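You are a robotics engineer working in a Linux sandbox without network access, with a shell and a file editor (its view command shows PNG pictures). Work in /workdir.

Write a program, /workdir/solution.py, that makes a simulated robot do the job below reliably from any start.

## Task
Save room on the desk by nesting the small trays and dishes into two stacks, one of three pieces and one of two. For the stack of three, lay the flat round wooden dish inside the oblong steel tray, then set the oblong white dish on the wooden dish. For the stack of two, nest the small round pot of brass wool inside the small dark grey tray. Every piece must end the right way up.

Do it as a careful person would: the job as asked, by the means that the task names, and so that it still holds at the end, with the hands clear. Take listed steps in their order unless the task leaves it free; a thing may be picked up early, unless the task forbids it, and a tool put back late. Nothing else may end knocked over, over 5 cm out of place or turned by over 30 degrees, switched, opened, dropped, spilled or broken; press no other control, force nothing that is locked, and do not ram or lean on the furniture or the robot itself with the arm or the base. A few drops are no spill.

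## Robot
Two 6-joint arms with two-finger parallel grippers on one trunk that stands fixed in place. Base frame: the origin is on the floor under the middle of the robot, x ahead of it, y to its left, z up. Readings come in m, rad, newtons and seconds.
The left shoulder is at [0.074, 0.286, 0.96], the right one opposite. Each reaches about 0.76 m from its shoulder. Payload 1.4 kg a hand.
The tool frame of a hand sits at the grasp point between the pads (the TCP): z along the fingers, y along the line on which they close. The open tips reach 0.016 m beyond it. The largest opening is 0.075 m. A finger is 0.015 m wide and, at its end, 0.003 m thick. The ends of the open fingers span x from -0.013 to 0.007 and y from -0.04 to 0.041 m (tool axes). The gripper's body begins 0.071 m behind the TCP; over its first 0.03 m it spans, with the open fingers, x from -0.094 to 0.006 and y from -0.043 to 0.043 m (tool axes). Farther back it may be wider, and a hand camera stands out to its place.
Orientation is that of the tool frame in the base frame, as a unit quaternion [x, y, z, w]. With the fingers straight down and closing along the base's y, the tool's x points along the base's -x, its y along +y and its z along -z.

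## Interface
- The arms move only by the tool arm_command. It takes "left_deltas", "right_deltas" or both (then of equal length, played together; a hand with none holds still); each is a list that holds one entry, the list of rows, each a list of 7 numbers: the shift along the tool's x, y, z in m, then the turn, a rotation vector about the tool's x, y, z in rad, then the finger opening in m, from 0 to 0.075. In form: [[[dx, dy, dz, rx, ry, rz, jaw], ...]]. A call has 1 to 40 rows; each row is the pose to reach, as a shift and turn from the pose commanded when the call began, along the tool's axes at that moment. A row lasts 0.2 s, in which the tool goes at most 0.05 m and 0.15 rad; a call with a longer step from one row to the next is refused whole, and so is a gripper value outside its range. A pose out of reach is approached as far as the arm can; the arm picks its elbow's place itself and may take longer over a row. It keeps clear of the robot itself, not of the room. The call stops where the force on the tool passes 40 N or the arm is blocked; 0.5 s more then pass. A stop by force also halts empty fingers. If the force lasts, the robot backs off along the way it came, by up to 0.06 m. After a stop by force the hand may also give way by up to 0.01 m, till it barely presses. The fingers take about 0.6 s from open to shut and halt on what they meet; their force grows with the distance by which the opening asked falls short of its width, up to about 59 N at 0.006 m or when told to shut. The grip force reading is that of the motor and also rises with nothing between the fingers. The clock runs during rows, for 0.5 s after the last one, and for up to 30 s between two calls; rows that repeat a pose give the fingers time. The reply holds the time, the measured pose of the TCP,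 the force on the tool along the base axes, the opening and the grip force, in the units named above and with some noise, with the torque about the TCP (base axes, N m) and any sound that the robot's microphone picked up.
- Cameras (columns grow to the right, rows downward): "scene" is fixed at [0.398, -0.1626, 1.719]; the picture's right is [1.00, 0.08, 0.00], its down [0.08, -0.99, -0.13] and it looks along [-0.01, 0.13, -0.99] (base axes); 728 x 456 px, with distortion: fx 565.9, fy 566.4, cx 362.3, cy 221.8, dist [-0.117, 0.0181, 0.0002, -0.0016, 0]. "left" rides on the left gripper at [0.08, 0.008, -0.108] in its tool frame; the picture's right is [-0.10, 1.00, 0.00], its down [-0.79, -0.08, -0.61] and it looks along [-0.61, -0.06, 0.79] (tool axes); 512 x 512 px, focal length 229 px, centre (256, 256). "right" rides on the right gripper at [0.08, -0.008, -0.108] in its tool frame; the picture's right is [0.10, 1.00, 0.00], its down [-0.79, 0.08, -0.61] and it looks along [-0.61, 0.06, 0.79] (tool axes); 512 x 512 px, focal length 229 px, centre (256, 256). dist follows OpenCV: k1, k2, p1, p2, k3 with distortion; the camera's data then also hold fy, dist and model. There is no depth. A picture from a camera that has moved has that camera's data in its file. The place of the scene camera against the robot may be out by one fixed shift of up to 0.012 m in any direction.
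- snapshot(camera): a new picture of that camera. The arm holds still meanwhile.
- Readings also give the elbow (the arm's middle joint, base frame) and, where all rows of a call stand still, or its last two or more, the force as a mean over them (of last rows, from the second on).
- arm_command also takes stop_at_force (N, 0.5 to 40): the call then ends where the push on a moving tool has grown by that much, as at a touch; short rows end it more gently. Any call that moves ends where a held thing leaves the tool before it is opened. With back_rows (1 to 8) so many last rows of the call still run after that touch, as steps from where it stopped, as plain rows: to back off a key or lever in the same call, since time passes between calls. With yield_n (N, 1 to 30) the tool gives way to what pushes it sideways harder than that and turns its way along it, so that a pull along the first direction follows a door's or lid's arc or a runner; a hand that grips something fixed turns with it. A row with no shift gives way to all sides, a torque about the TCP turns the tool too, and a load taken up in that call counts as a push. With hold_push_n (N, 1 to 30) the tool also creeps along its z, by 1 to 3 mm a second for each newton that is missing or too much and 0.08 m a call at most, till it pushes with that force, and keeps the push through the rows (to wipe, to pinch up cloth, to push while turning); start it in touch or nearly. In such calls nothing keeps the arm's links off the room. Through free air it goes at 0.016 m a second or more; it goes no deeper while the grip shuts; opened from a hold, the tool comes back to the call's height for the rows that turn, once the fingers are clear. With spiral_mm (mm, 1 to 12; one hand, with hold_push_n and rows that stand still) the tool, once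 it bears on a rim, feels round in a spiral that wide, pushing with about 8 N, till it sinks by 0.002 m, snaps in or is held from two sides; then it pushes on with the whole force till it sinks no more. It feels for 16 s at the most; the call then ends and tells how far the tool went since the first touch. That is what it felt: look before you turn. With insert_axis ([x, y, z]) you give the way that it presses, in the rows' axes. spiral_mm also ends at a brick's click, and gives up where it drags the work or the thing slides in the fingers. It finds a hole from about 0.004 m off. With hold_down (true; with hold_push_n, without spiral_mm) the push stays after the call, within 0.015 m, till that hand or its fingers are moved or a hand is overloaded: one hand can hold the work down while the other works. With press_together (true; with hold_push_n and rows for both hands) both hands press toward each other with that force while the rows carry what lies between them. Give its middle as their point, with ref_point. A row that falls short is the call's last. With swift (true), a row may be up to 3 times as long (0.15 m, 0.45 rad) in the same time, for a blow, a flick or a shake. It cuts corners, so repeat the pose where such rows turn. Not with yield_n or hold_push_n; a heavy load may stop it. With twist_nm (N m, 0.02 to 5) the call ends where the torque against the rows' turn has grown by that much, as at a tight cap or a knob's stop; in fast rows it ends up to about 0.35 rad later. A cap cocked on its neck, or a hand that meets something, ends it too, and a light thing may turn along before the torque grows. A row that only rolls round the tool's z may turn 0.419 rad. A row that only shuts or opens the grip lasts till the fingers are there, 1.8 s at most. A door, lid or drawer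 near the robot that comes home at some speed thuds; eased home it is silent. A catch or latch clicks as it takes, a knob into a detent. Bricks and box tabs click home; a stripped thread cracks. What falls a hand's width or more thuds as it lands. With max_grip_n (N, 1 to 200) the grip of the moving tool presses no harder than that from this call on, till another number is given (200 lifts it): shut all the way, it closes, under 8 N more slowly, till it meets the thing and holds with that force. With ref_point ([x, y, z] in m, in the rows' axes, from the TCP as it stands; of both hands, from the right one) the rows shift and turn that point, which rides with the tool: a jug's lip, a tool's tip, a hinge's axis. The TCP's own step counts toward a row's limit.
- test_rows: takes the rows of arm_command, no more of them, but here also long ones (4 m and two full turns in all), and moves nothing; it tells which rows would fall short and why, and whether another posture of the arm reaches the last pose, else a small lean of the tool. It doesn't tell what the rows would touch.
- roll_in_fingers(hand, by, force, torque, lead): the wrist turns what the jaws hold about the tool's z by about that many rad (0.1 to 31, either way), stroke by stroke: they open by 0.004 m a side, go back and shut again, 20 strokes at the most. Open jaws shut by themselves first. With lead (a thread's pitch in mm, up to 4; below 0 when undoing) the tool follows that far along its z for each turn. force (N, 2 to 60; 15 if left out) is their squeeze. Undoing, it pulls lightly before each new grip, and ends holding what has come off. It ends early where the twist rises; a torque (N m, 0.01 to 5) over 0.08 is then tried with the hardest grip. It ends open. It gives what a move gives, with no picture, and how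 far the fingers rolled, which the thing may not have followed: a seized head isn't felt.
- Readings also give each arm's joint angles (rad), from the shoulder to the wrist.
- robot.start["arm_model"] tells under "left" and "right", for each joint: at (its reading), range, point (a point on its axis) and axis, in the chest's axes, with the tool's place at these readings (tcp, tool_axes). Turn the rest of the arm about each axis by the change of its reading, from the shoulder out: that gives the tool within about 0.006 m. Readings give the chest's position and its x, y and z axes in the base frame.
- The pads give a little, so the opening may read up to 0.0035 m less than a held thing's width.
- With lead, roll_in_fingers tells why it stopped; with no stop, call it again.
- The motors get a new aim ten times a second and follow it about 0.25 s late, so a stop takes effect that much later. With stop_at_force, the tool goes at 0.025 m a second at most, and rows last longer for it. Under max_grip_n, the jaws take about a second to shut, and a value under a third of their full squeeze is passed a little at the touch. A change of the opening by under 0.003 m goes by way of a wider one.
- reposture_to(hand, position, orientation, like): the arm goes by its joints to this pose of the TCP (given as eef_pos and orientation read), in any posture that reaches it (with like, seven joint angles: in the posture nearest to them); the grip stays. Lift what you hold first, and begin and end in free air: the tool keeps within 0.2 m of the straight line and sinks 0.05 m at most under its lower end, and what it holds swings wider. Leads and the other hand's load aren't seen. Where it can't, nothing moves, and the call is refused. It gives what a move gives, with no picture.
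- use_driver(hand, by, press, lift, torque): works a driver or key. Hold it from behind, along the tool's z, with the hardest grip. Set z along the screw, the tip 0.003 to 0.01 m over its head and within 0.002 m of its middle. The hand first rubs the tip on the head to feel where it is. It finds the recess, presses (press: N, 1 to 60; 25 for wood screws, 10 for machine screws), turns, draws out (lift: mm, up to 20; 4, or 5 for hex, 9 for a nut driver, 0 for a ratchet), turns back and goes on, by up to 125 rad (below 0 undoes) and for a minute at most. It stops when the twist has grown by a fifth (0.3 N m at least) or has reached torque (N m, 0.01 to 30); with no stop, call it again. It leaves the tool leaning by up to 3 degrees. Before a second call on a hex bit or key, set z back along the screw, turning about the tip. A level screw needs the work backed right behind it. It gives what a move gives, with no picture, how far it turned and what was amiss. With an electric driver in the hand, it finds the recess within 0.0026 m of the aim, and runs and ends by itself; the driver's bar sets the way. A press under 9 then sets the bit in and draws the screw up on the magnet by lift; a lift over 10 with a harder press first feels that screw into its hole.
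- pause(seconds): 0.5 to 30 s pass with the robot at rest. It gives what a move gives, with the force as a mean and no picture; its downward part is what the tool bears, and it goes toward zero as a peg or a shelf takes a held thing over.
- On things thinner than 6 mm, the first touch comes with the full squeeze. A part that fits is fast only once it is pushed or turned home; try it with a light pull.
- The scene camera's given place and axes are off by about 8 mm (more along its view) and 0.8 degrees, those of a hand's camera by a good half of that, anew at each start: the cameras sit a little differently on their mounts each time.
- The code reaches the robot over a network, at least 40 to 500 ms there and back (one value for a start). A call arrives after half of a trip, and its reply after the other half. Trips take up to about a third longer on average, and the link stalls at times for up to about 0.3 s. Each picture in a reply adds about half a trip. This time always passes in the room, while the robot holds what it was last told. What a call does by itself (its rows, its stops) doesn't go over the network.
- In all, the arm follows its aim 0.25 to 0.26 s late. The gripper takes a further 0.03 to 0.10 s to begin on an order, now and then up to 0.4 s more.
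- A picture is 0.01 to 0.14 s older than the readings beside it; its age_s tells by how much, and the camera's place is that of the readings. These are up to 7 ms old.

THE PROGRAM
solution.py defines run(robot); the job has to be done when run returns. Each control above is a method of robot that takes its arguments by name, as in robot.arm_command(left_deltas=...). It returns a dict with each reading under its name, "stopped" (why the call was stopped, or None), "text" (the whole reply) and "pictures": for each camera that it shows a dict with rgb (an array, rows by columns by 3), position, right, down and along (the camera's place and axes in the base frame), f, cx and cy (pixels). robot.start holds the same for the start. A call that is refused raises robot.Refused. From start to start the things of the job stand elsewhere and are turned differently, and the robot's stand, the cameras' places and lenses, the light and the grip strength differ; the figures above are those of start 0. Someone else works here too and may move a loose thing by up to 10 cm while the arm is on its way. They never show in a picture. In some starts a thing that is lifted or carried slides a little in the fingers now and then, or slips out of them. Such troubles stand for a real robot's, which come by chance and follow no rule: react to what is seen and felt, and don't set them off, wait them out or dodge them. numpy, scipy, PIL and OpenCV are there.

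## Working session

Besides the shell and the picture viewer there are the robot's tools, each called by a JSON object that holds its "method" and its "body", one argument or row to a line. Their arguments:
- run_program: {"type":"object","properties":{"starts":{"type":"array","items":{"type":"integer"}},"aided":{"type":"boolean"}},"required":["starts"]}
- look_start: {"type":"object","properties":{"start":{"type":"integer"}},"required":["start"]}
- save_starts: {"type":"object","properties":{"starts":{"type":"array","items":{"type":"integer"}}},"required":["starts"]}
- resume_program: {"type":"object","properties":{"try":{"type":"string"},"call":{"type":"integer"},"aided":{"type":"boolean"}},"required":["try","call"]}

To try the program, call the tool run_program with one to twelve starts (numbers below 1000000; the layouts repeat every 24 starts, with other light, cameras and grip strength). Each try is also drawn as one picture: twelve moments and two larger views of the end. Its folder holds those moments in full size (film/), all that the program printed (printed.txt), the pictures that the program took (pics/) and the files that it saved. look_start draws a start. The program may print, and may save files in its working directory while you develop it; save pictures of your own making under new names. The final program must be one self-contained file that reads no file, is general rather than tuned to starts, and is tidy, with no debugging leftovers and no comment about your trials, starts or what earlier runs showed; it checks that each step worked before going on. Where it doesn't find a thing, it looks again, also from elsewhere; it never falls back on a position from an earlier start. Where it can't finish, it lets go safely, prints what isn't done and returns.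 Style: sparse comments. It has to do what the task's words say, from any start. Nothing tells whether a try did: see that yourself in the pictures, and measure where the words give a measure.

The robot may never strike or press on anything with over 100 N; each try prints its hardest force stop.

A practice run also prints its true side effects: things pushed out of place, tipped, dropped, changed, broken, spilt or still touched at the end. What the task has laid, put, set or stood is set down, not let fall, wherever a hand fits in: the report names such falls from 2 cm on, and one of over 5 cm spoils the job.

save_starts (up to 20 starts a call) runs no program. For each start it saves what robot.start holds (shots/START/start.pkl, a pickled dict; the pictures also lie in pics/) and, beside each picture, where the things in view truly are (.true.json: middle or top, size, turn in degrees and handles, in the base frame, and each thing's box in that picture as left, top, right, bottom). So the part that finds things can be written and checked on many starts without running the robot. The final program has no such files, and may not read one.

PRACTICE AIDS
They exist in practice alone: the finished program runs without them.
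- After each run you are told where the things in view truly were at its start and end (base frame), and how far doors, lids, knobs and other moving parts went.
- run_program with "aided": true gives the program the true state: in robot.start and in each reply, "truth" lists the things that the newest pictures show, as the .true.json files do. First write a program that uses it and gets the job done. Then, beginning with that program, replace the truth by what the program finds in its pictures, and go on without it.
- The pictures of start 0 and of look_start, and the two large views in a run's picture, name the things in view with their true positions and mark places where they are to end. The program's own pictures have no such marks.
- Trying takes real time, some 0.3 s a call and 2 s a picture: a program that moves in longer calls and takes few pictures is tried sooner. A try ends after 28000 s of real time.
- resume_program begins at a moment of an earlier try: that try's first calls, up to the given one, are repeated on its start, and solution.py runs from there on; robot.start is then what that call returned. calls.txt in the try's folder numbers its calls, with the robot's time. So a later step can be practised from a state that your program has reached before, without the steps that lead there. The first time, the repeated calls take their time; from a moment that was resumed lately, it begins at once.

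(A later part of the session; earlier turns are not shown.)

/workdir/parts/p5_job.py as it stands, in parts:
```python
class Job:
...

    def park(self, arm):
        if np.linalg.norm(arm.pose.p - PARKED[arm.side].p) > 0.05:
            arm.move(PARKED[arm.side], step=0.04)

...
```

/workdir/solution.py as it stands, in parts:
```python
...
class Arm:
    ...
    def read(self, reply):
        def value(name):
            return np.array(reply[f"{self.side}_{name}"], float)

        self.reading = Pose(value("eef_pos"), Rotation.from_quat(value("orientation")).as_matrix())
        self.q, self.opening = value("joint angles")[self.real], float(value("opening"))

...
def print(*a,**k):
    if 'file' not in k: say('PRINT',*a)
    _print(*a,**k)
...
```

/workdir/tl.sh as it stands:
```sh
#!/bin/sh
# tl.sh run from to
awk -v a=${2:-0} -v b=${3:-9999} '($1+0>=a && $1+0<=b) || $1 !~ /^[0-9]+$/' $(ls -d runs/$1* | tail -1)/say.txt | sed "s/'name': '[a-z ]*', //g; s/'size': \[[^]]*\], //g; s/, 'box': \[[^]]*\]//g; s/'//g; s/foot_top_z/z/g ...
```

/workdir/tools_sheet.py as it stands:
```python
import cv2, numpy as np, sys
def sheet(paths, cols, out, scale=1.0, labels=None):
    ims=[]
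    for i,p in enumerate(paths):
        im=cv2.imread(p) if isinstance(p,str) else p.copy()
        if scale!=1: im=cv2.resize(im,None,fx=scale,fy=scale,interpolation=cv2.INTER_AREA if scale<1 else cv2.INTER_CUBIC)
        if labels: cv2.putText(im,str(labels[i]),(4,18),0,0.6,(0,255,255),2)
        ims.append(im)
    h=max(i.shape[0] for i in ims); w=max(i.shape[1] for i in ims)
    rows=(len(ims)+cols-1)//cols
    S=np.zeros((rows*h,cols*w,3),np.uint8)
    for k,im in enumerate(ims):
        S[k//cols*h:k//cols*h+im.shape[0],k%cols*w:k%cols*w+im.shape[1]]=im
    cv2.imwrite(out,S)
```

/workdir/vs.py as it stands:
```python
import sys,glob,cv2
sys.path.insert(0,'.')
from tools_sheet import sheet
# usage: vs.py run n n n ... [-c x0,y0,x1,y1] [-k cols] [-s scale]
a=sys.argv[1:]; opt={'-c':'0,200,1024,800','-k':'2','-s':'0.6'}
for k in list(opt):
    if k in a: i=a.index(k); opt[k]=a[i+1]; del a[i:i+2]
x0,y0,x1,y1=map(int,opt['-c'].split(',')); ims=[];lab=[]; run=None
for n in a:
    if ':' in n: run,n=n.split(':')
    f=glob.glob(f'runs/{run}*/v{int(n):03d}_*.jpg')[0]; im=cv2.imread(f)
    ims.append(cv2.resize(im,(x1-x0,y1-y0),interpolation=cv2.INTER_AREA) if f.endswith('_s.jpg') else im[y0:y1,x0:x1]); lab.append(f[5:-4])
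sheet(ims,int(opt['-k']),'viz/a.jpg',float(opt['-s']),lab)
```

{"method": "run_program", "body": {
  "starts": [50,52,53,54,55,56,57,59,60,61,62,63]
}}

```text
start 50: the program ran to its end; ended at 218 s after 106 calls; force stops 0; side effects: none; picture: runs/026_start50/film.png
truly, at the start (base frame, m): small wooden dish middle [0.578, -0.295, 0.753], turned -143.0 degrees; steel rod tray middle [0.45, 0.078, 0.76], turned 41.0 degrees; weighing dish middle [0.308, -0.039, 0.757], turned -26.0 degrees; brass wool tip cleaner middle [0.481, -0.181, 0.76], turned -168.0 degrees; small grey tray middle [0.566, -0.088, 0.757], turned -147.0 degrees; rechargeable battery middle [0.141, 0.283, 0.757], turned -45.0 degrees; solder wire reel middle [0.315, 0.322, 0.764], turned -45.0 degrees; rechargeable battery middle [0.177, 0.318, 0.757], turned -45.0 degrees; small copper square middle [0.449, 0.279, 0.764], turned -37.0 degrees; heatproof tile middle [0.449, 0.279, 0.756], turned -45.0 degrees; mobile phone middle [0.633, 0.088, 0.754], turned -52.0 degrees; soldering iron lead middle [0.294, 0.443, 0.757]
truly, at the end (base frame, m): steel rod tray middle [0.448, 0.08, 0.76], turned 41.0 degrees; weighing dish middle [0.453, 0.081, 0.771], turned 41.0 degrees; brass wool tip cleaner middle [0.567, -0.086, 0.764], turned -177.0 degrees; small grey tray middle [0.566, -0.086, 0.757], turned -147.0 degrees; soldering iron lead middle [0.294, 0.443, 0.757]; solder wire reel middle [0.315, 0.322, 0.764], turned -45.0 degrees; soldering heat dial middle [0.359, 0.563, 0.79], turned to 0.0 degrees (shut 0.0, open 240.0); soldering station switch middle [0.4, 0.535, 0.786], turned to -11.0 degrees (shut -11.0, open 11.0); soldering iron middle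 [0.468, 0.487, 0.788], turned -45.0 degrees; rechargeable battery middle [0.177, 0.318, 0.757], turned -45.0 degrees; soldering iron rest middle [0.449, 0.47, 0.772], turned -45.0 degrees; soldering station middle [0.421, 0.605, 0.797], turned -45.0 degrees; small copper square middle [0.449, 0.279, 0.764], turned -37.0 degrees; heatproof tile middle [0.449, 0.279, 0.756], turned -45.0 degrees; soldering station plug middle [0.511, 0.709, 0.842], turned -45.0 degrees; battery charger middle [0.612, 0.428, 0.763], turned -45.0 degrees
truly, parts that move: soldering heat dial turns from 0 (shut) to 240 (open) degrees: 0 at the start, 0 to 0 on the way, 0 at the end; soldering station switch turns from -11 (shut) to 11 (open) degrees: -11 at the start, -11 to -11 on the way, -11 at the end; top pedestal drawer slides from 0 (shut) to 370 (open) mm: 0 at the start, 0 to 0 on the way, 0 at the end
Both stacks are done.

start 52: the program ran to its end; ended at 202 s after 121 calls; force stops 0; side effects: none; picture: runs/026_start52/film.png
truly, at the start (base frame, m): small wooden dish middle [0.67, -0.202, 0.753], turned -106.0 degrees; steel rod tray middle [0.532, 0.054, 0.76], turned 145.0 degrees; weighing dish middle [0.332, 0.075, 0.757], turned -144.0 degrees; brass wool tip cleaner middle [0.462, -0.093, 0.76], turned 35.0 degrees; small grey tray middle [0.606, -0.111, 0.757], turned 166.0 degrees; rechargeable battery middle [0.177, 0.247, 0.757], turned -45.0 degrees; rechargeable battery middle [0.212, 0.283, 0.757], turned -45.0 degrees; rechargeable battery middle [0.248, 0.318, 0.757], turned -45.0 degrees; solder wire reel middle [0.385, 0.322, 0.764], turned -45.0 degrees; small copper square middle [0.52, 0.279, 0.764], turned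 -37.0 degrees; heatproof tile middle [0.52, 0.279, 0.756], turned -45.0 degrees; soldering iron lead middle [0.364, 0.443, 0.757]
truly, at the end (base frame, m): small wooden dish middle [0.524, 0.046, 0.757], turned -78.0 degrees; steel rod tray middle [0.529, 0.05, 0.76], turned 145.0 degrees; weighing dish middle [0.535, 0.051, 0.771], turned 145.0 degrees; brass wool tip cleaner middle [0.606, -0.109, 0.764], turned 58.0 degrees; small grey tray middle [0.606, -0.111, 0.757], turned 166.0 degrees; soldering iron lead middle [0.364, 0.443, 0.757]; rechargeable battery middle [0.248, 0.318, 0.757], turned -45.0 degrees; solder wire reel middle [0.385, 0.322, 0.764], turned -45.0 degrees; soldering heat dial middle [0.43, 0.563, 0.79], turned to 0.0 degrees (shut 0.0, open 240.0); rechargeable battery middle [0.212, 0.283, 0.757], turned -45.0 degrees; soldering station switch middle [0.471, 0.535, 0.786], turned to -11.0 degrees (shut -11.0, open 11.0); soldering iron middle [0.539, 0.487, 0.788], turned -45.0 degrees; rechargeable battery middle [0.177, 0.247, 0.757], turned -45.0 degrees; soldering iron rest middle [0.52, 0.47, 0.772], turned -45.0 degrees; soldering station middle [0.491, 0.605, 0.797], turned -45.0 degrees; small copper square middle [0.52, 0.279, 0.764], turned -37.0 degrees
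truly, parts that move: soldering heat dial turns from 0 (shut) to 240 (open) degrees: 0 at the start, 0 to 0 on the way, 0 at the end; soldering station switch turns from -11 (shut) to 11 (open) degrees: -11 at the start, -11 to -11 on the way, -11 at the end
Setback: the right arm was stopped (stopped in row 10 (right hand): the held thing left the tool; the commanded pose is now the measured one).
Both stacks are done.

start 53: the program ran to its end; ended at 178 s after 102 calls; force stops 0; side effects: none; picture: runs/026_start53/film.png
truly, at the start (base frame, m): small wooden dish middle [0.579, -0.24, 0.753], turned -175.0 degrees; steel rod tray middle [0.452, 0.127, 0.76], turned -45.0 degrees; weighing dish middle [0.285, 0.083, 0.757], turned 91.0 degrees; brass wool tip cleaner middle [0.496, -0.116, 0.76], turned -57.0 degrees; small grey tray middle [0.552, -0.009, 0.757], turned -18.0 degrees; solder wire reel middle [0.315, 0.393, 0.764], turned -45.0 degrees; small copper square middle [0.449, 0.35, 0.764], turned -37.0 degrees; heatproof tile middle [0.449, 0.35, 0.756], turned -45.0 degrees; rechargeable battery middle [0.177, 0.389, 0.757], turned -45.0 degrees; mobile phone middle [0.633, 0.159, 0.754], turned -52.0 degrees; soldering iron lead middle [0.293, 0.514, 0.757]; soldering iron middle [0.468, 0.558, 0.788], turned -45.0 degrees
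truly, at the end (base frame, m): steel rod tray middle [0.454, 0.127, 0.76], turned -45.0 degrees; weighing dish middle [0.455, 0.122, 0.771], turned 135.0 degrees; brass wool tip cleaner middle [0.55, -0.01, 0.764], turned -22.0 degrees; small grey tray middle [0.552, -0.009, 0.757], turned -18.0 degrees; solder wire reel middle [0.315, 0.393, 0.764], turned -45.0 degrees; soldering iron lead middle [0.293, 0.514, 0.757]; rechargeable battery middle [0.177, 0.389, 0.757], turned -45.0 degrees; small copper square middle [0.449, 0.35, 0.764], turned -37.0 degrees; soldering iron middle [0.468, 0.558, 0.788], turned -45.0 degrees; heatproof tile middle [0.449, 0.35, 0.756], turned -45.0 degrees; rechargeable battery middle [0.141, 0.354, 0.757], turned -45.0 degrees; soldering iron rest middle [0.449, 0.541, 0.772], turned -45.0 degrees; battery charger middle [0.611, 0.499, 0.763], turned -45.0 degrees
truly, parts that move: soldering station switch turns from -11 (shut) to 11 (open) degrees: -11 at the start, -11 to -11 on the way, -11 at the end; soldering heat dial turns from 0 (shut) to 240 (open) degrees: 0 at the start, 0 to 0 on the way, 0 at the end
Both stacks are done.

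start 54: the program ran to its end; ended at 182 s after 99 calls; force stops 0; side effects: none; picture: runs/026_start54/film.png
truly, at the start (base frame, m): small wooden dish middle [0.604, -0.16, 0.753], turned -88.0 degrees; steel rod tray middle [0.559, 0.092, 0.76], turned -45.0 degrees; weighing dish middle [0.407, 0.197, 0.757], turned -145.0 degrees; brass wool tip cleaner middle [0.501, -0.013, 0.76], turned 134.0 degrees; small grey tray middle [0.686, -0.049, 0.757], turned -45.0 degrees; rechargeable battery middle [0.212, 0.283, 0.757], turned -45.0 degrees; rechargeable battery middle [0.248, 0.318, 0.757], turned -45.0 degrees; rechargeable battery middle [0.283, 0.353, 0.757], turned -45.0 degrees; solder wire reel middle [0.421, 0.357, 0.764], turned -45.0 degrees; small copper square middle [0.555, 0.315, 0.764], turned -37.0 degrees; heatproof tile middle [0.555, 0.315, 0.756], turned -45.0 degrees; soldering iron lead middle [0.4, 0.478, 0.757]
truly, at the end (base frame, m): small wooden dish middle [0.553, 0.088, 0.757], turned -64.0 degrees; steel rod tray middle [0.559, 0.092, 0.76], turned -45.0 degrees; weighing dish middle [0.562, 0.09, 0.771], turned 135.0 degrees; brass wool tip cleaner middle [0.684, -0.052, 0.764], turned 123.0 degrees; small grey tray middle [0.686, -0.049, 0.757], turned -45.0 degrees; rechargeable battery middle [0.283, 0.353, 0.757], turned -45.0 degrees; soldering iron lead middle [0.4, 0.478, 0.757]; rechargeable battery middle [0.248, 0.318, 0.757], turned -45.0 degrees; solder wire reel middle [0.421, 0.357, 0.764], turned -45.0 degrees; rechargeable battery middle [0.212, 0.283, 0.757], turned -45.0 degrees; soldering iron middle [0.574, 0.522, 0.788], turned -45.0 degrees; soldering iron rest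 middle [0.555, 0.506, 0.772], turned -45.0 degrees; small copper square middle [0.555, 0.315, 0.764], turned -37.0 degrees; heatproof tile middle [0.555, 0.315, 0.756], turned -45.0 degrees
truly, parts that move: soldering heat dial turns from 0 (shut) to 240 (open) degrees: 0 at the start, 0 to 0 on the way, 0 at the end; soldering station switch turns from -11 (shut) to 11 (open) degrees: -11 at the start, -11 to -11 on the way, -11 at the end
Both stacks are done.

start 55: the program ran to its end; ended at 197 s after 109 calls; force stops 0; side effects: none; picture: runs/026_start55/film.png
truly, at the start (base frame, m): small wooden dish middle [0.601, -0.232, 0.753], turned 72.0 degrees; steel rod tray middle [0.48, 0.067, 0.76], turned 153.0 degrees; weighing dish middle [0.327, 0.116, 0.757], turned -153.0 degrees; brass wool tip cleaner middle [0.502, -0.177, 0.76], turned 21.0 degrees; small grey tray middle [0.607, -0.061, 0.757], turned -74.0 degrees; rechargeable battery middle [0.177, 0.247, 0.757], turned -45.0 degrees; rechargeable battery middle [0.212, 0.283, 0.757], turned -45.0 degrees; solder wire reel middle [0.385, 0.322, 0.764], turned -45.0 degrees; rechargeable battery middle [0.248, 0.318, 0.757], turned -45.0 degrees; small copper square middle [0.52, 0.279, 0.764], turned -37.0 degrees; heatproof tile middle [0.52, 0.279, 0.756], turned -45.0 degrees; soldering iron lead middle [0.364, 0.443, 0.757]; mobile phone middle [0.704, 0.088, 0.754], turned -52.0 degrees
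truly, at the end (base frame, m): steel rod tray middle [0.48, 0.068, 0.76], turned 153.0 degrees; weighing dish middle [0.486, 0.065, 0.772], turned 152.0 degrees; brass wool tip cleaner middle [0.608, -0.06, 0.764], turned 29.0 degrees; small grey tray middle [0.607, -0.061, 0.757], turned -74.0 degrees; soldering iron lead middle [0.364, 0.443, 0.757]; solder wire reel middle [0.385, 0.322, 0.764], turned -45.0 degrees; rechargeable battery middle [0.248, 0.318, 0.757], turned -45.0 degrees; rechargeable battery middle [0.212, 0.283, 0.757], turned -45.0 degrees; soldering iron middle [0.539, 0.487, 0.788], turned -45.0 degrees; rechargeable battery middle [0.177, 0.247, 0.757], turned -45.0 degrees; soldering iron rest middle [0.52, 0.47, 0.772], turned -45.0 degrees; small copper square middle [0.52, 0.279, 0.764], turned -37.0 degrees; heatproof tile middle [0.52, 0.279, 0.756], turned -45.0 degrees; copper pyramid frame middle [0.125, 0.706, 0.809], turned -45.0 degrees; battery charger middle [0.682, 0.428, 0.763], turned -45.0 degrees
truly, parts that move: soldering heat dial turns from 0 (shut) to 240 (open) degrees: 0 at the start, 0 to 0 on the way, 0 at the end; soldering station switch turns from -11 (shut) to 11 (open) degrees: -11 at the start, -11 to -11 on the way, -11 at the end
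Both stacks are done.

start 56: the program ran to its end; ended at 201 s after 106 calls; force stops 0; side effects: none; picture: runs/026_start56/film.png
truly, at the start (base frame, m): small wooden dish middle [0.598, -0.205, 0.753], turned -125.0 degrees; steel rod tray middle [0.396, 0.082, 0.76], turned 152.0 degrees; weighing dish middle [0.243, 0.048, 0.757], turned 119.0 degrees; brass wool tip cleaner middle [0.362, -0.076, 0.76], turned -157.0 degrees; small grey tray middle [0.531, -0.103, 0.757], turned 20.0 degrees; small copper square middle [0.414, 0.315, 0.764], turned -37.0 degrees; heatproof tile middle [0.414, 0.315, 0.756], turned -45.0 degrees; mobile phone middle [0.598, 0.124, 0.754], turned -52.0 degrees; solder wire reel middle [0.279, 0.357, 0.764], turned -45.0 degrees; rechargeable battery middle [0.141, 0.353, 0.757], turned -45.0 degrees; photos disc middle [0.668, 0.018, 0.756], turned -25.0 degrees; photos disc holder middle [0.668, 0.018, 0.754], turned -38.0 degrees
truly, at the end (base frame, m): steel rod tray middle [0.397, 0.083, 0.76], turned 152.0 degrees; weighing dish middle [0.4, 0.079, 0.771], turned 152.0 degrees; brass wool tip cleaner middle [0.531, -0.104, 0.764], turned -126.0 degrees; small grey tray middle [0.531, -0.103, 0.757], turned 20.0 degrees; solder wire reel middle [0.279, 0.357, 0.764], turned -45.0 degrees; soldering iron middle [0.433, 0.522, 0.788], turned -45.0 degrees; soldering iron lead middle [0.258, 0.478, 0.757]; soldering station switch middle [0.365, 0.57, 0.786], turned to -11.0 degrees (shut -11.0, open 11.0); soldering heat dial middle [0.324, 0.598, 0.79], turned to 0.0 degrees (shut 0.0, open 240.0); small copper square middle [0.414, 0.315, 0.764], turned -37.0 degrees; soldering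 iron rest middle [0.414, 0.506, 0.772], turned -45.0 degrees; heatproof tile middle [0.414, 0.315, 0.756], turned -45.0 degrees; rechargeable battery middle [0.141, 0.353, 0.757], turned -45.0 degrees; soldering station middle [0.385, 0.64, 0.797], turned -45.0 degrees; battery charger middle [0.576, 0.463, 0.763], turned -45.0 degrees; battery charger plug middle [0.617, 0.603, 0.842], turned -45.0 degrees
truly, parts that move: soldering station switch turns from -11 (shut) to 11 (open) degrees: -11 at the start, -11 to -11 on the way, -11 at the end; soldering heat dial turns from 0 (shut) to 240 (open) degrees: 0 at the start, 0 to 0 on the way, 0 at the end; top pedestal drawer slides from 0 (shut) to 370 (open) mm: 0 at the start, 0 to 0 on the way, 0 at the end
Both stacks are done.

start 57: the program ran to its end; ended at 196 s after 104 calls; force stops 0; side effects: none; picture: runs/026_start57/film.png
truly, at the start (base frame, m): small wooden dish middle [0.581, -0.201, 0.753], turned 9.0 degrees; steel rod tray middle [0.488, 0.092, 0.76], turned -45.0 degrees; weighing dish middle [0.374, 0.031, 0.757], turned -129.0 degrees; brass wool tip cleaner middle [0.511, -0.109, 0.76], turned -93.0 degrees; small grey tray middle [0.621, -0.079, 0.757], turned -33.0 degrees; solder wire reel middle [0.35, 0.357, 0.764], turned -45.0 degrees; small copper square middle [0.484, 0.315, 0.764], turned -37.0 degrees; rechargeable battery middle [0.141, 0.283, 0.757], turned -45.0 degrees; heatproof tile middle [0.484, 0.315, 0.756], turned -45.0 degrees; rechargeable battery middle [0.177, 0.318, 0.757], turned -45.0 degrees; rechargeable battery middle [0.212, 0.354, 0.757], turned -45.0 degrees; mobile phone middle [0.668, 0.124, 0.754], turned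 -52.0 degrees; soldering iron lead middle [0.329, 0.478, 0.757]
truly, at the end (base frame, m): steel rod tray middle [0.488, 0.092, 0.76], turned -45.0 degrees; weighing dish middle [0.49, 0.09, 0.771], turned -44.0 degrees; brass wool tip cleaner middle [0.62, -0.078, 0.764], turned -90.0 degrees; small grey tray middle [0.621, -0.079, 0.757], turned -33.0 degrees; solder wire reel middle [0.35, 0.357, 0.764], turned -45.0 degrees; soldering iron lead middle [0.329, 0.478, 0.757]; rechargeable battery middle [0.212, 0.354, 0.757], turned -45.0 degrees; rechargeable battery middle [0.177, 0.318, 0.757], turned -45.0 degrees; soldering iron middle [0.503, 0.522, 0.788], turned -45.0 degrees; soldering heat dial middle [0.395, 0.599, 0.79], turned to 0.0 degrees (shut 0.0, open 240.0); soldering station switch middle [0.435, 0.57, 0.786], turned to -11.0 degrees (shut -11.0, open 11.0); small copper square middle [0.484, 0.315, 0.764], turned -37.0 degrees; soldering iron rest middle [0.484, 0.506, 0.772], turned -45.0 degrees; rechargeable battery middle [0.141, 0.283, 0.757], turned -45.0 degrees; heatproof tile middle [0.484, 0.315, 0.756], turned -45.0 degrees; soldering station middle [0.456, 0.64, 0.797], turned -45.0 degrees
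truly, parts that move: soldering heat dial turns from 0 (shut) to 240 (open) degrees: 0 at the start, 0 to 0 on the way, 0 at the end; soldering station switch turns from -11 (shut) to 11 (open) degrees: -11 at the start, -11 to -11 on the way, -11 at the end
Both stacks are done.

start 59: the program ran to its end; ended at 169 s after 101 calls; force stops 0; side effects: none; picture: runs/026_start59/film.png
truly, at the start (base frame, m): small wooden dish middle [0.598, -0.23, 0.753], turned -57.0 degrees; steel rod tray middle [0.445, 0.12, 0.76], turned -44.0 degrees; weighing dish middle [0.284, 0.109, 0.757], turned -38.0 degrees; brass wool tip cleaner middle [0.545, -0.151, 0.76], turned -45.0 degrees; small grey tray middle [0.572, -0.039, 0.757], turned 145.0 degrees; rechargeable battery middle [0.141, 0.283, 0.757], turned -45.0 degrees; solder wire reel middle [0.35, 0.357, 0.764], turned -45.0 degrees; rechargeable battery middle [0.177, 0.318, 0.757], turned -45.0 degrees; small copper square middle [0.484, 0.315, 0.764], turned -37.0 degrees; heatproof tile middle [0.484, 0.315, 0.756], turned -45.0 degrees; rechargeable battery middle [0.212, 0.354, 0.757], turned -45.0 degrees; mobile phone middle [0.668, 0.124, 0.754], turned -52.0 degrees; soldering iron lead middle [0.329, 0.478, 0.757]
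truly, at the end (base frame, m): steel rod tray middle [0.445, 0.121, 0.76], turned -44.0 degrees; weighing dish middle [0.449, 0.118, 0.771], turned -44.0 degrees; brass wool tip cleaner middle [0.574, -0.038, 0.764], turned -35.0 degrees; small grey tray middle [0.572, -0.039, 0.757], turned 145.0 degrees; soldering iron lead middle [0.329, 0.478, 0.757]; solder wire reel middle [0.35, 0.357, 0.764], turned -45.0 degrees; rechargeable battery middle [0.212, 0.354, 0.757], turned -45.0 degrees; soldering heat dial middle [0.395, 0.599, 0.79], turned to 0.0 degrees (shut 0.0, open 240.0); soldering iron middle [0.503, 0.522, 0.788], turned -45.0 degrees; soldering station switch middle [0.435, 0.57, 0.786], turned to -11.0 degrees (shut -11.0, open 11.0); rechargeable battery middle [0.177, 0.318, 0.757], turned -45.0 degrees; soldering iron rest middle [0.484, 0.506, 0.772], turned -45.0 degrees; small copper square middle [0.484, 0.315, 0.764], turned -37.0 degrees; rechargeable battery middle [0.141, 0.283, 0.757], turned -45.0 degrees; heatproof tile middle [0.484, 0.315, 0.756], turned -45.0 degrees; soldering station middle [0.456, 0.64, 0.797], turned -45.0 degrees
truly, parts that move: soldering heat dial turns from 0 (shut) to 240 (open) degrees: 0 at the start, 0 to 0 on the way, 0 at the end; soldering station switch turns from -11 (shut) to 11 (open) degrees: -11 at the start, -11 to -11 on the way, -11 at the end
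Both stacks are done.

start 60: the program ran to its end; ended at 160 s after 101 calls; force stops 0; side effects: none; picture: runs/026_start60/film.png
truly, at the start (base frame, m): small wooden dish middle [0.556, -0.24, 0.753], turned -70.0 degrees; steel rod tray middle [0.496, 0.113, 0.76], turned -130.0 degrees; weighing dish middle [0.281, 0.105, 0.757], turned -36.0 degrees; brass wool tip cleaner middle [0.416, -0.119, 0.76], turned -146.0 degrees; small grey tray middle [0.549, -0.071, 0.757], turned 115.0 degrees; small copper square middle [0.449, 0.279, 0.764], turned -37.0 degrees; solder wire reel middle [0.315, 0.322, 0.764], turned -45.0 degrees; heatproof tile middle [0.449, 0.279, 0.756], turned -45.0 degrees; rechargeable battery middle [0.177, 0.318, 0.757], turned -45.0 degrees; mobile phone middle [0.633, 0.088, 0.754], turned -52.0 degrees; soldering iron lead middle [0.294, 0.443, 0.757]; soldering iron middle [0.468, 0.487, 0.788], turned -45.0 degrees; photos disc middle [0.704, -0.018, 0.756], turned -25.0 degrees; photos disc holder middle [0.704, -0.018, 0.754], turned -38.0 degrees
truly, at the end (base frame, m): steel rod tray middle [0.496, 0.114, 0.76], turned -130.0 degrees; weighing dish middle [0.499, 0.119, 0.772], turned 50.0 degrees; brass wool tip cleaner middle [0.546, -0.072, 0.764], turned -178.0 degrees; small grey tray middle [0.549, -0.071, 0.757], turned 115.0 degrees; soldering iron lead middle [0.294, 0.443, 0.757]; soldering heat dial middle [0.359, 0.563, 0.79], turned to 0.0 degrees (shut 0.0, open 240.0); solder wire reel middle [0.315, 0.322, 0.764], turned -45.0 degrees; soldering station switch middle [0.4, 0.535, 0.786], turned to -11.0 degrees (shut -11.0, open 11.0); soldering iron middle [0.468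, 0.487, 0.788], turned -45.0 degrees; soldering iron rest middle [0.449, 0.47, 0.772], turned -45.0 degrees; rechargeable battery middle [0.177, 0.318, 0.757], turned -45.0 degrees; soldering station middle [0.421, 0.605, 0.797], turned -45.0 degrees; small copper square middle [0.449, 0.279, 0.764], turned -37.0 degrees; heatproof tile middle [0.449, 0.279, 0.756], turned -45.0 degrees; soldering station plug middle [0.511, 0.709, 0.842], turned -45.0 degrees; battery charger middle [0.612, 0.428, 0.763], turned -45.0 degrees
truly, parts that move: soldering heat dial turns from 0 (shut) to 240 (open) degrees: 0 at the start, 0 to 0 on the way, 0 at the end; soldering station switch turns from -11 (shut) to 11 (open) degrees: -11 at the start, -11 to -11 on the way, -11 at the end
Both stacks are done.

start 61: the program ran to its end; ended at 170 s after 95 calls; force stops 0; side effects: none; picture: runs/026_start61/film.png
truly, at the start (base frame, m): small wooden dish middle [0.552, -0.177, 0.753], turned -56.0 degrees; steel rod tray middle [0.438, 0.106, 0.76], turned -144.0 degrees; weighing dish middle [0.264, 0.153, 0.757], turned -13.0 degrees; brass wool tip cleaner middle [0.496, -0.06, 0.76], turned -19.0 degrees; small grey tray middle [0.615, -0.049, 0.757], turned -45.0 degrees; solder wire reel middle [0.35, 0.357, 0.764], turned -45.0 degrees; rechargeable battery middle [0.177, 0.318, 0.757], turned -45.0 degrees; rechargeable battery middle [0.212, 0.353, 0.757], turned -45.0 degrees; small copper square middle [0.484, 0.315, 0.764], turned -37.0 degrees; heatproof tile middle [0.484, 0.315, 0.756], turned -45.0 degrees; soldering iron lead middle [0.329, 0.478, 0.757]; mobile phone middle [0.668, 0.124, 0.754], turned -52.0 degrees
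truly, at the end (base frame, m): steel rod tray middle [0.439, 0.105, 0.76], turned -144.0 degrees; weighing dish middle [0.442, 0.109, 0.771], turned 36.0 degrees; brass wool tip cleaner middle [0.62, -0.047, 0.764], turned -24.0 degrees; small grey tray middle [0.615, -0.049, 0.757], turned -45.0 degrees; solder wire reel middle [0.35, 0.357, 0.764], turned -45.0 degrees; soldering iron lead middle [0.329, 0.478, 0.757]; rechargeable battery middle [0.212, 0.353, 0.757], turned -45.0 degrees; soldering iron middle [0.503, 0.522, 0.788], turned -45.0 degrees; soldering station switch middle [0.436, 0.57, 0.786], turned to -11.0 degrees (shut -11.0, open 11.0); rechargeable battery middle [0.177, 0.318, 0.757], turned -45.0 degrees; soldering iron rest middle [0.484, 0.506, 0.772], turned -45.0 degrees; small copper square middle [0.484, 0.315, 0.764], turned -37.0 degrees; heatproof tile middle [0.484, 0.315, 0.756], turned -45.0 degrees; soldering station middle [0.456, 0.64, 0.797], turned -45.0 degrees; battery charger middle [0.647, 0.463, 0.763], turned -45.0 degrees; soldering station plug middle [0.547, 0.745, 0.842], turned -45.0 degrees
truly, parts that move: soldering heat dial turns from 0 (shut) to 240 (open) degrees: 0 at the start, 0 to 0 on the way, 0 at the end; soldering station switch turns from -11 (shut) to 11 (open) degrees: -11 at the start, -11 to -11 on the way, -11 at the end
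Both stacks are done.

start 62: the program ran to its end; ended at 230 s after 120 calls; force stops 0; side effects: none; picture: runs/026_start62/film.png
truly, at the start (base frame, m): small wooden dish middle [0.634, -0.255, 0.753], turned 102.0 degrees; steel rod tray middle [0.499, 0.085, 0.76], turned 127.0 degrees; weighing dish middle [0.332, 0.0, 0.757], turned 127.0 degrees; brass wool tip cleaner middle [0.486, -0.149, 0.76], turned -119.0 degrees; small grey tray middle [0.577, -0.028, 0.757], turned -145.0 degrees; rechargeable battery middle [0.177, 0.318, 0.757], turned -45.0 degrees; rechargeable battery middle [0.212, 0.353, 0.757], turned -45.0 degrees; solder wire reel middle [0.35, 0.357, 0.764], turned -45.0 degrees; small copper square middle [0.484, 0.315, 0.764], turned -37.0 degrees; heatproof tile middle [0.484, 0.315, 0.756], turned -45.0 degrees
truly, at the end (base frame, m): small wooden dish middle [0.493, 0.076, 0.757], turned 140.0 degrees; steel rod tray middle [0.494, 0.081, 0.76], turned 128.0 degrees; weighing dish middle [0.498, 0.082, 0.771], turned 128.0 degrees; brass wool tip cleaner middle [0.581, -0.025, 0.764], turned -132.0 degrees; small grey tray middle [0.579, -0.027, 0.757], turned -145.0 degrees; solder wire reel middle [0.35, 0.357, 0.764], turned -45.0 degrees; soldering iron lead middle [0.329, 0.478, 0.757]; rechargeable battery middle [0.212, 0.353, 0.757], turned -45.0 degrees; soldering iron middle [0.503, 0.522, 0.788], turned -45.0 degrees; rechargeable battery middle [0.177, 0.318, 0.757], turned -45.0 degrees; soldering heat dial middle [0.395, 0.598, 0.79], turned to 0.0 degrees (shut 0.0, open 240.0); soldering station switch middle [0.436, 0.57, 0.786], turned to -11.0 degrees (shut -11.0, open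 11.0); small copper square middle [0.484, 0.315, 0.764], turned -37.0 degrees; soldering iron rest middle [0.484, 0.506, 0.772], turned -45.0 degrees; heatproof tile middle [0.484, 0.315, 0.756], turned -45.0 degrees; rechargeable battery middle [0.141, 0.283, 0.757], turned -45.0 degrees
truly, parts that move: soldering heat dial turns from 0 (shut) to 240 (open) degrees: 0 at the start, 0 to 0 on the way, 0 at the end; soldering station switch turns from -11 (shut) to 11 (open) degrees: -11 at the start, -11 to -11 on the way, -11 at the end
Setback: the right arm was stopped (stopped in row 10 (right hand): the held thing left the tool; the commanded pose is now the measured one).
Both stacks are done.

start 63: the program ran to its end; ended at 205 s after 112 calls; force stops 0; side effects: none; picture: runs/026_start63/film.png
truly, at the start (base frame, m): small wooden dish middle [0.577, -0.198, 0.753], turned -104.0 degrees; steel rod tray middle [0.521, 0.045, 0.76], turned 164.0 degrees; weighing dish middle [0.369, 0.163, 0.757], turned -118.0 degrees; brass wool tip cleaner middle [0.411, -0.053, 0.76], turned 173.0 degrees; small grey tray middle [0.651, -0.085, 0.757], turned -45.0 degrees; rechargeable battery middle [0.177, 0.247, 0.757], turned -45.0 degrees; rechargeable battery middle [0.212, 0.283, 0.757], turned -45.0 degrees; solder wire reel middle [0.385, 0.322, 0.764], turned -45.0 degrees; rechargeable battery middle [0.248, 0.318, 0.757], turned -45.0 degrees; small copper square middle [0.52, 0.279, 0.764], turned -37.0 degrees; heatproof tile middle [0.52, 0.279, 0.756], turned -45.0 degrees; soldering iron lead middle [0.364, 0.443, 0.757]; mobile phone middle [0.704, 0.088, 0.754], turned -52.0 degrees
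truly, at the end (base frame, m): steel rod tray middle [0.521, 0.045, 0.76], turned 164.0 degrees; weighing dish middle [0.526, 0.042, 0.771], turned 164.0 degrees; brass wool tip cleaner middle [0.653, -0.085, 0.764], turned 158.0 degrees; small grey tray middle [0.651, -0.085, 0.757], turned -45.0 degrees; soldering iron lead middle [0.364, 0.443, 0.757]; solder wire reel middle [0.385, 0.322, 0.764], turned -45.0 degrees; rechargeable battery middle [0.248, 0.318, 0.757], turned -45.0 degrees; soldering heat dial middle [0.43, 0.563, 0.79], turned to 0.0 degrees (shut 0.0, open 240.0); soldering station switch middle [0.471, 0.535, 0.786], turned to -11.0 degrees (shut -11.0, open 11.0); rechargeable battery middle [0.212, 0.283, 0.757], turned -45.0 degrees; soldering iron middle [0.539, 0.487, 0.788], turned -45.0 degrees; soldering iron rest middle [0.52, 0.47, 0.772], turned -45.0 degrees; rechargeable battery middle [0.177, 0.247, 0.757], turned -45.0 degrees; soldering station middle [0.491, 0.605, 0.797], turned -45.0 degrees; small copper square middle [0.52, 0.279, 0.764], turned -37.0 degrees; heatproof tile middle [0.52, 0.279, 0.756], turned -45.0 degrees
truly, parts that move: soldering heat dial turns from 0 (shut) to 240 (open) degrees: 0 at the start, 0 to 0 on the way, 0 at the end; soldering station switch turns from -11 (shut) to 11 (open) degrees: -11 at the start, -11 to -11 on the way, -11 at the end
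Setback: the wooden dish is not in sight.
Both stacks are done.
```

```bash
cd /workdir; for s in 52 62 63; do n=$(grep "Setback" runs/026_start$s/say.txt | head -1 | awk '{print $1}'); echo "== $s"; W=140 ./tl.sh 026_start$s $((n-9)) $((n+8)); done
```

```text
== 52
 75   move r to (454.0,-97.4,48.2) err (-3.5,-2.4,-1.8) (-0.3,0.7,0.2) e1.85 F [1.3, 0.9, -0.7] open 68.6 
 76   move r to (454.0,-97.4,48.2) err (1.8,0.5,1.7) (-0.1,-0.4,-0.1) e1.84 F [0.6, -0.1, 0.8] open 68.6 
 77   move r to (458.6,-95.0,27.5) err (-0.7,-0.5,0.1) (-0.3,-0.0,-0.1) e1.84 F [-1.9, -1.3, 1.0] open 68.6 contact
 78 look r pot q0.72 z0.0 l0.1
 79   jaw r 0.0 -> 54.5 52.5 F [-3.8, -1.4, 1.1] z 27.7
 80   move r to (458.0,-96.5,61.7) err (-4.5,-2.7,-6.6) (-0.5,0.8,-0.1) e1.82 F [0.5, -0.4, -3.2] open 54.5 
 81   move r to (453.5,-99.2,62.3) err (-2.1,-2.0,-4.0) (-0.5,0.7,-0.1) e1.81 F [0.1, -0.1, -3.1] open 54.5 
 82   move r to (451.4,-101.2,62.8) err (-0.4,-0.4,-0.9) (-0.0,-0.0,-0.0) e1.81 F [0.2, 0.2, -3.4] open 54.5 
 83 look r pot q0.83 z34.1 l1.9 grip(6.8,0.1,27.7)
 84 STOPPED stopped in row 10 (right hand): the held thing left the tool; the commanded pose is now the measured one
 84 PRINT Setback: the right arm was stopped (stopped in row 10 (right hand): the held thing left the tool; the commanded pose is now the me
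 85   jaw r 5.0 -> 6.0 0.0 F [-2.1, 0.0, -1.2] z 60.8
 86   move r to (582.5,-113.7,91.0) err (2.8,0.7,11.8) (0.5,-1.3,0.1) e0.99 F [0.4, -0.7, -2.2] open 6.0 
 87   jaw r 75.0 -> 75.1 0.0 F [1.9, 0.0, -1.0] z 104.8
 88   move r to (574.6,-119.8,156.4) err (3.0,1.1,5.2) (0.3,-0.9,0.0) e0.93 F [0.1, 2.0, -1.5] open 75.1 
 89   move r to (300.0,-450.0,230.0) err (-3.2,4.3,-5.9) (1.1,0.9,-0.1) e1.62 F [0.7, 1.3, -0.4] open 75.1 
 90 SEEK s pot q1.00 z-0.5 l1 
 91 look s pot q1.00 z-0.9 l1.7|white q0.99 z14.4 l5.5|steel MISSING|grey q0.95 z0.1 l0.1
 91 PLAN pot  right tilt 34 family 0 cost 1.81
 92   move r to (472.0,-116.6,163.8) err (1.7,2.5,5.1) (0.8,-0.5,-0.1) e1.71 F [-4.6, -1.9, -0.9] open 75.1 
== 62
 76   move r to (471.0,-148.6,47.2) err (-1.9,-1.4,-1.5) (-0.4,0.2,-0.1) e2.00 F [-3.4, -1.0, 1.0] open 68.8 
 77   move r to (471.0,-148.6,47.2) err (2.1,1.1,1.1) (-0.1,-0.7,0.1) e2.00 F [-0.9, -0.3, -0.2] open 68.8 
 78   move r to (471.0,-148.6,47.2) err (0.7,0.6,-0.0) (-0.1,-0.3,0.0) e2.00 F [0.0, 0.8, 0.9] open 68.8 
 79   move r to (476.7,-146.4,27.1) err (0.5,-0.0,-2.2) (-0.1,-0.2,0.0) e1.98 F [-2.5, 0.5, 2.6] open 68.8 contact
 80 look r pot q0.78 z-0.1 l0.0
 81   jaw r 0.0 -> 54.7 58.2 F [-2.4, -0.8, 1.7] z 25.2
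 82   move r to (478.4,-145.2,59.3) err (-0.9,-1.4,-5.5) (-0.3,1.0,-0.1) e1.93 F [-0.9, 0.1, -3.2] open 54.7 
 83   move r to (477.6,-146.6,59.9) err (-2.2,-1.2,-1.7) (-0.2,0.4,0.1) e1.93 F [-1.0, -0.5, -2.1] open 54.7 
 84 look r pot q0.84 z34.4 l0.5 grip(9.4,-0.0,22.2)
 85 STOPPED stopped in row 10 (right hand): the held thing left the tool; the commanded pose is now the measured one
 85 PRINT Setback: the right arm was stopped (stopped in row 10 (right hand): the held thing left the tool; the commanded pose is now the me
 86   jaw r 5.0 -> 5.9 0.1 F [-0.8, 0.3, -0.8] z 55.5
 87   move r to (573.0,-25.8,85.9) err (3.7,0.5,5.0) (0.5,-1.0,-0.0) e0.98 F [0.4, -0.2, -2.1] open 5.9 
 88   jaw r 75.0 -> 74.6 0.1 F [-1.2, -1.1, -2.5] z 92.4
 89   move r to (563.1,-32.5,142.7) err (-2.1,0.1,1.0) (-0.3,0.3,0.0) e0.99 F [-8.5, -6.3, -2.7] open 74.6 
 90   move r to (300.0,-450.0,230.0) err (-4.3,0.2,0.6) (-0.0,-0.3,-0.1) e1.59 F [-5.7, 4.9, -3.5] open 74.6 
 91 SEEK s pot q1.00 z8.8 l19 
 92 look s pot q0.95 z8.9 l19.4|white q0.90 z13.4 l5.9|steel MISSING|grey q0.95 z0.1 l0.0
 92 PLAN pot  right tilt 28 family 0 cost 2.28
 93   move r to (483.1,-104.1,158.8) err (-2.5,0.8,-6.4) (0.5,1.1,-0.2) e1.97 F [-1.2, -0.4, -0.2] open 74.6 
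== 63
  3 look s pot q1.00 z0.0 l0.0|white q0.99 z-0.0 l0.0|steel q0.89 z-0.0 l0.0|grey q0.96 z0.0 l0.0
  4 look s wood q0.53 z0.0 l0.0|pot|white|steel|grey
  4 PLAN wood  right tilt 22 family 0 cost 1.08
  5   move r to (521.2,-195.9,159.6) err (-0.4,0.6,0.6) (0.5,0.2,-0.2) e1.30 F [-6.0, -1.0, -0.3] open 75.1 
  6 look r wood q0.78 z0.0 l0.0|grey
  6 PLAN wood  right tilt 28 family 0 cost 1.31
  7   move r to (540.7,-195.7,90.3) err (-0.4,-0.9,2.0) (-0.1,-0.2,0.3) e1.44 F [-0.9, 0.6, 2.2] open 75.1 
  8 look r wood q0.78 z0.0 l0.0|grey
  9   move r to (550.2,-193.8,52.6) err (-1.7,-0.2,-1.8) (-0.1,0.2,0.0) e1.43 F [-4.5, -1.4, 1.6] open 70.1 
 10 look r wood MISSING|grey
 12 look r wood MISSING|grey
 12 PRINT Setback: the wooden dish is not in sight.
 13   jaw r 70.0 -> 70.1 0.1 F [-5.2, 0.3, 1.1] z 51.3
 14   move r to (547.7,-194.8,81.3) err (1.0,0.7,1.8) (0.0,-0.3,0.1) e1.38 F [-0.5, 0.2, -1.8] open 70.1 
 15   jaw r 75.0 -> 75.1 0.1 F [0.1, 0.0, -2.2] z 83.3
 16   move r to (536.0,-196.3,135.0) err (0.6,0.5,2.8) (0.0,-0.4,0.1) e1.36 F [0.7, -0.9, -1.6] open 75.1 
 17   move r to (300.0,-450.0,230.0) err (-2.0,0.1,-0.0) (0.1,0.7,-0.0) e1.52 F [1.1, 0.9, -1.0] open 75.1 
 18 look s pot q1.00 z0.0 l0.0|white q1.00 z-0.0 l0.0|steel q0.90 z-0.0 l0.0|grey q0.99 z-0.0 l0.0
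 19 look s wood q0.60 z0.0 l0.0|pot|white|steel|grey
 19 PLAN wood  right tilt 28 family 0 cost 1.66
 20   move r to (458.8,-155.4,156.2) err (-4.0,-0.2,-6.0) (0.6,1.2,-0.2) e1.69 F [-3.9, -2.3, -0.3] open 75.1 
```

```bash
cd /workdir; cp -r parts parts_ctx6; ./build.sh; python -m pyflakes solution.py 2>&1 | head; python - <<'E'
import ast,re,collections
src=open('solution.py').read(); t=ast.parse(src)
words=collections.Counter(re.findall(r'[A-Za-z_]\w*',src))
defs=set()
for n in ast.walk(t):
    if isinstance(n,(ast.FunctionDef,ast.ClassDef)): defs.add(n.name)
    if isinstance(n,ast.Name) and isinstance(n.ctx,ast.Store): defs.add(n.id)
    if isinstance(n,ast.Attribute) and isinstance(n.ctx,ast.Store): defs.add(n.attr)
    if isinstance(n,ast.alias): defs.add(n.asname or n.name)
    if isinstance(n,ast.arg): defs.add(n.arg)
print('once:',[d for d in defs if words[d]<2])
for f in ast.walk(t):
    if isinstance(f,ast.FunctionDef):
        loads={n.id for n in ast.walk(f) if isinstance(n,ast.Name) and isinstance(n.ctx,ast.Load)}
        st={n.id for n in ast.walk(f) if isinstance(n,ast.Name) and isinstance(n.ctx,ast.Store)}|{a.arg for a in f.args.args}
        if st-loads-{'_'}: print(f.name,st-loads-{'_'})
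print('long',[i for i,l in enumerate(src.split('\n'),1) if len(l)>120], 'lines',src.count('\n'))
E
grep -nE "truth|open\(|pickle|imwrite|DEV|#" solution.py; cat build.sh
```

```text
python3.13: No module named pyflakes
once: ['run', '__matmul__']
park {'self'}
long [] lines 1290
13:FLOOR = 0.004  # of a tray, above the desk
16:EDGE_NOISE, COLOUR_BLEED = 1.5, 0.5  # pixels
349:# One finger in tool axes, with y counted outward from its inner face.
419:    # Six joint offsets, a twist in tool axes and one in base axes.
422:    # Each joint's sag and its play against the motion, each with its growth as the upper arm leans out.
526:            twist[3:] *= 1 - 2 * np.pi / turn  # the wrist has to go the long way round
819:BEAM_FRONT, BEAM_TOP = 0.18, 0.885  # the robot's own cross-beam, with a margin
#!/bin/sh
cd /workdir
cat parts/p*.py "$@" > solution.py
python -c "import ast;ast.parse(open('solution.py').read())"
```

```bash
cd /workdir; python vs.py 026_start63:8 10 026_start52:83 026_start62:84 -c 0,100,1024,900 -k 2 -s 0.5; python - <<'E'
import cv2,numpy as np,glob
a=cv2.imread('viz/a.jpg'); ims=[cv2.resize(cv2.imread(glob.glob(f'runs/{r}/v{n:03d}_s.jpg')[0]),(638,400),interpolation=cv2.INTER_AREA) for r,n in (('026_start63',19),('026_start62',92))]
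cv2.imwrite('viz/a.jpg',np.hstack([a,np.vstack(ims)]))
E
```

```text
(no output)
```

View /workdir/viz/a.jpg

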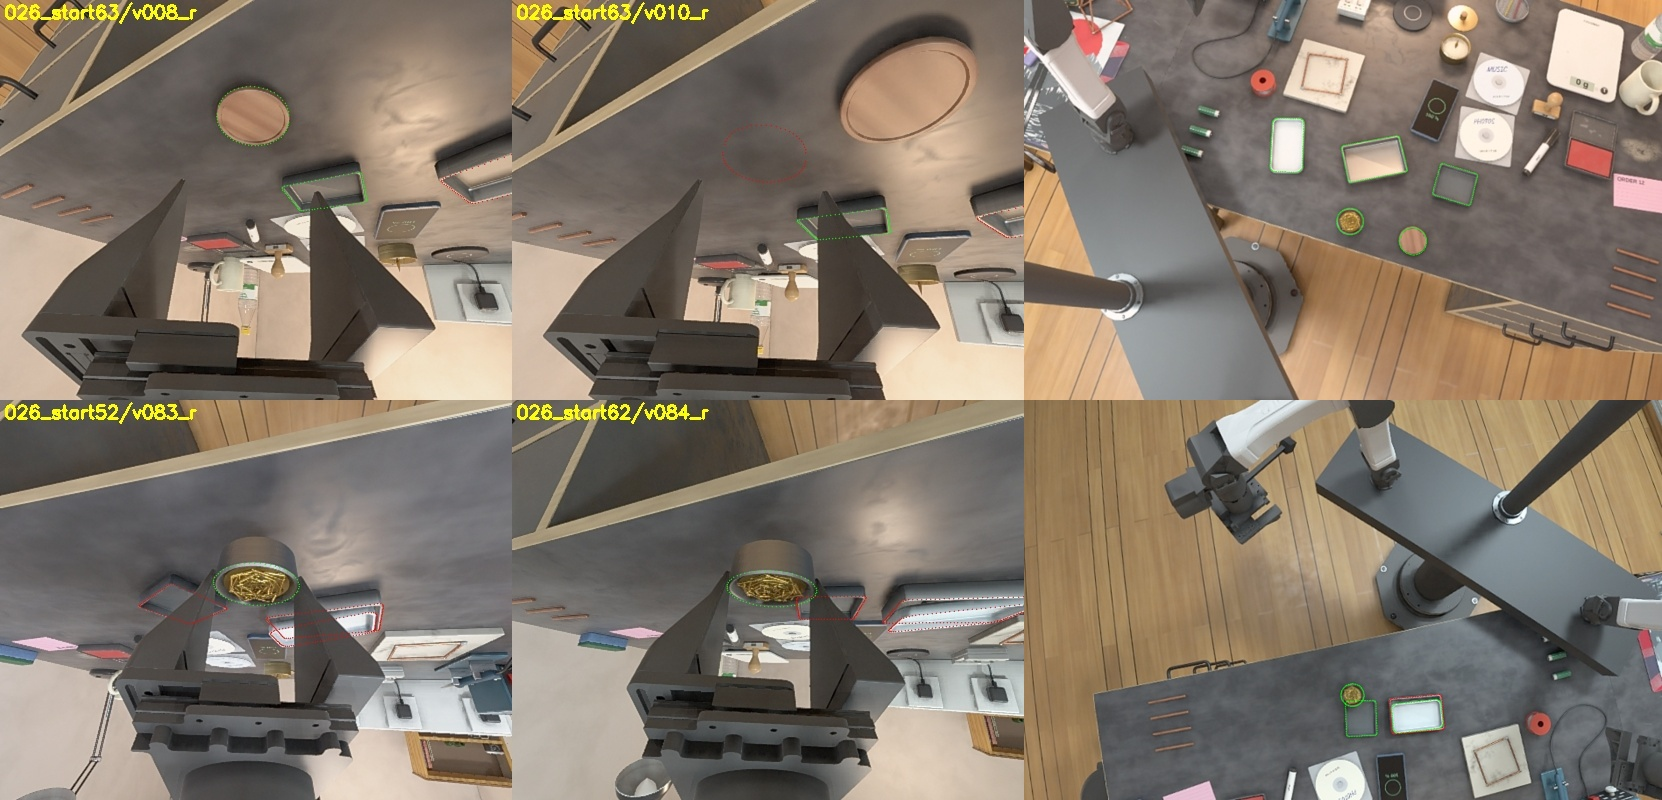

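```bash
cd /workdir; for d in runs/01[0-9]* runs/02*; do [ -f $d/say.txt ] || continue; s=${d##*start}; l=$(grep -E "STOPPED.*left the tool|Setback: the .* slipped" $d/say.txt | head -3 | cut -c1-40 | tr '\n' ';'); i=$(grep -c INJECT $d/say.txt); [ -n "$l" ] && echo "${d#runs/} layout $((s%24)) inj $i: $l"; done; echo; for d in runs/01[0-9]* runs/02*; do s=${d##*start}; case $((s%24)) in 4|14) echo ${d#runs/};; esac; done | tr '\n' ' '
```

```text
014_start13 layout 13 inj 0: 196 PRINT Setback: the brass wool pot sl;
019_start27 layout 3 inj 0:  66 STOPPED stopped in row 9 (left hand);
019_start32 layout 8 inj 0:  90 STOPPED stopped in row 7 (right hand;
022_start38 layout 14 inj 3: 209 STOPPED stopped in row 7 (right hand;
026_start52 layout 4 inj 0:  84 STOPPED stopped in row 10 (right han;
026_start62 layout 14 inj 0:  85 STOPPED stopped in row 10 (right han;

018_start4 021_start38 022_start38 026_start52 026_start62 
```

```bash
cd /workdir; sed -i 's/^    def park(self, arm):/    @staticmethod\n    def park(arm):/' parts/p5_job.py; ./build.sh; python -c "import solution"; tail -5 solution.py; md5sum solution.py; cp solution.py /tmp/final_a.py
```

```text
    for kind, tray in STEPS.items():
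        if kind not in job.done:
            print(f"Not done: the {SHAPES[kind].name} is not nested in the {SHAPES[tray].name}.")
    if len(job.done) == len(STEPS):
        print("Both stacks are done.")
9cc731643f1a6e8a316f21665702893b  solution.py
```

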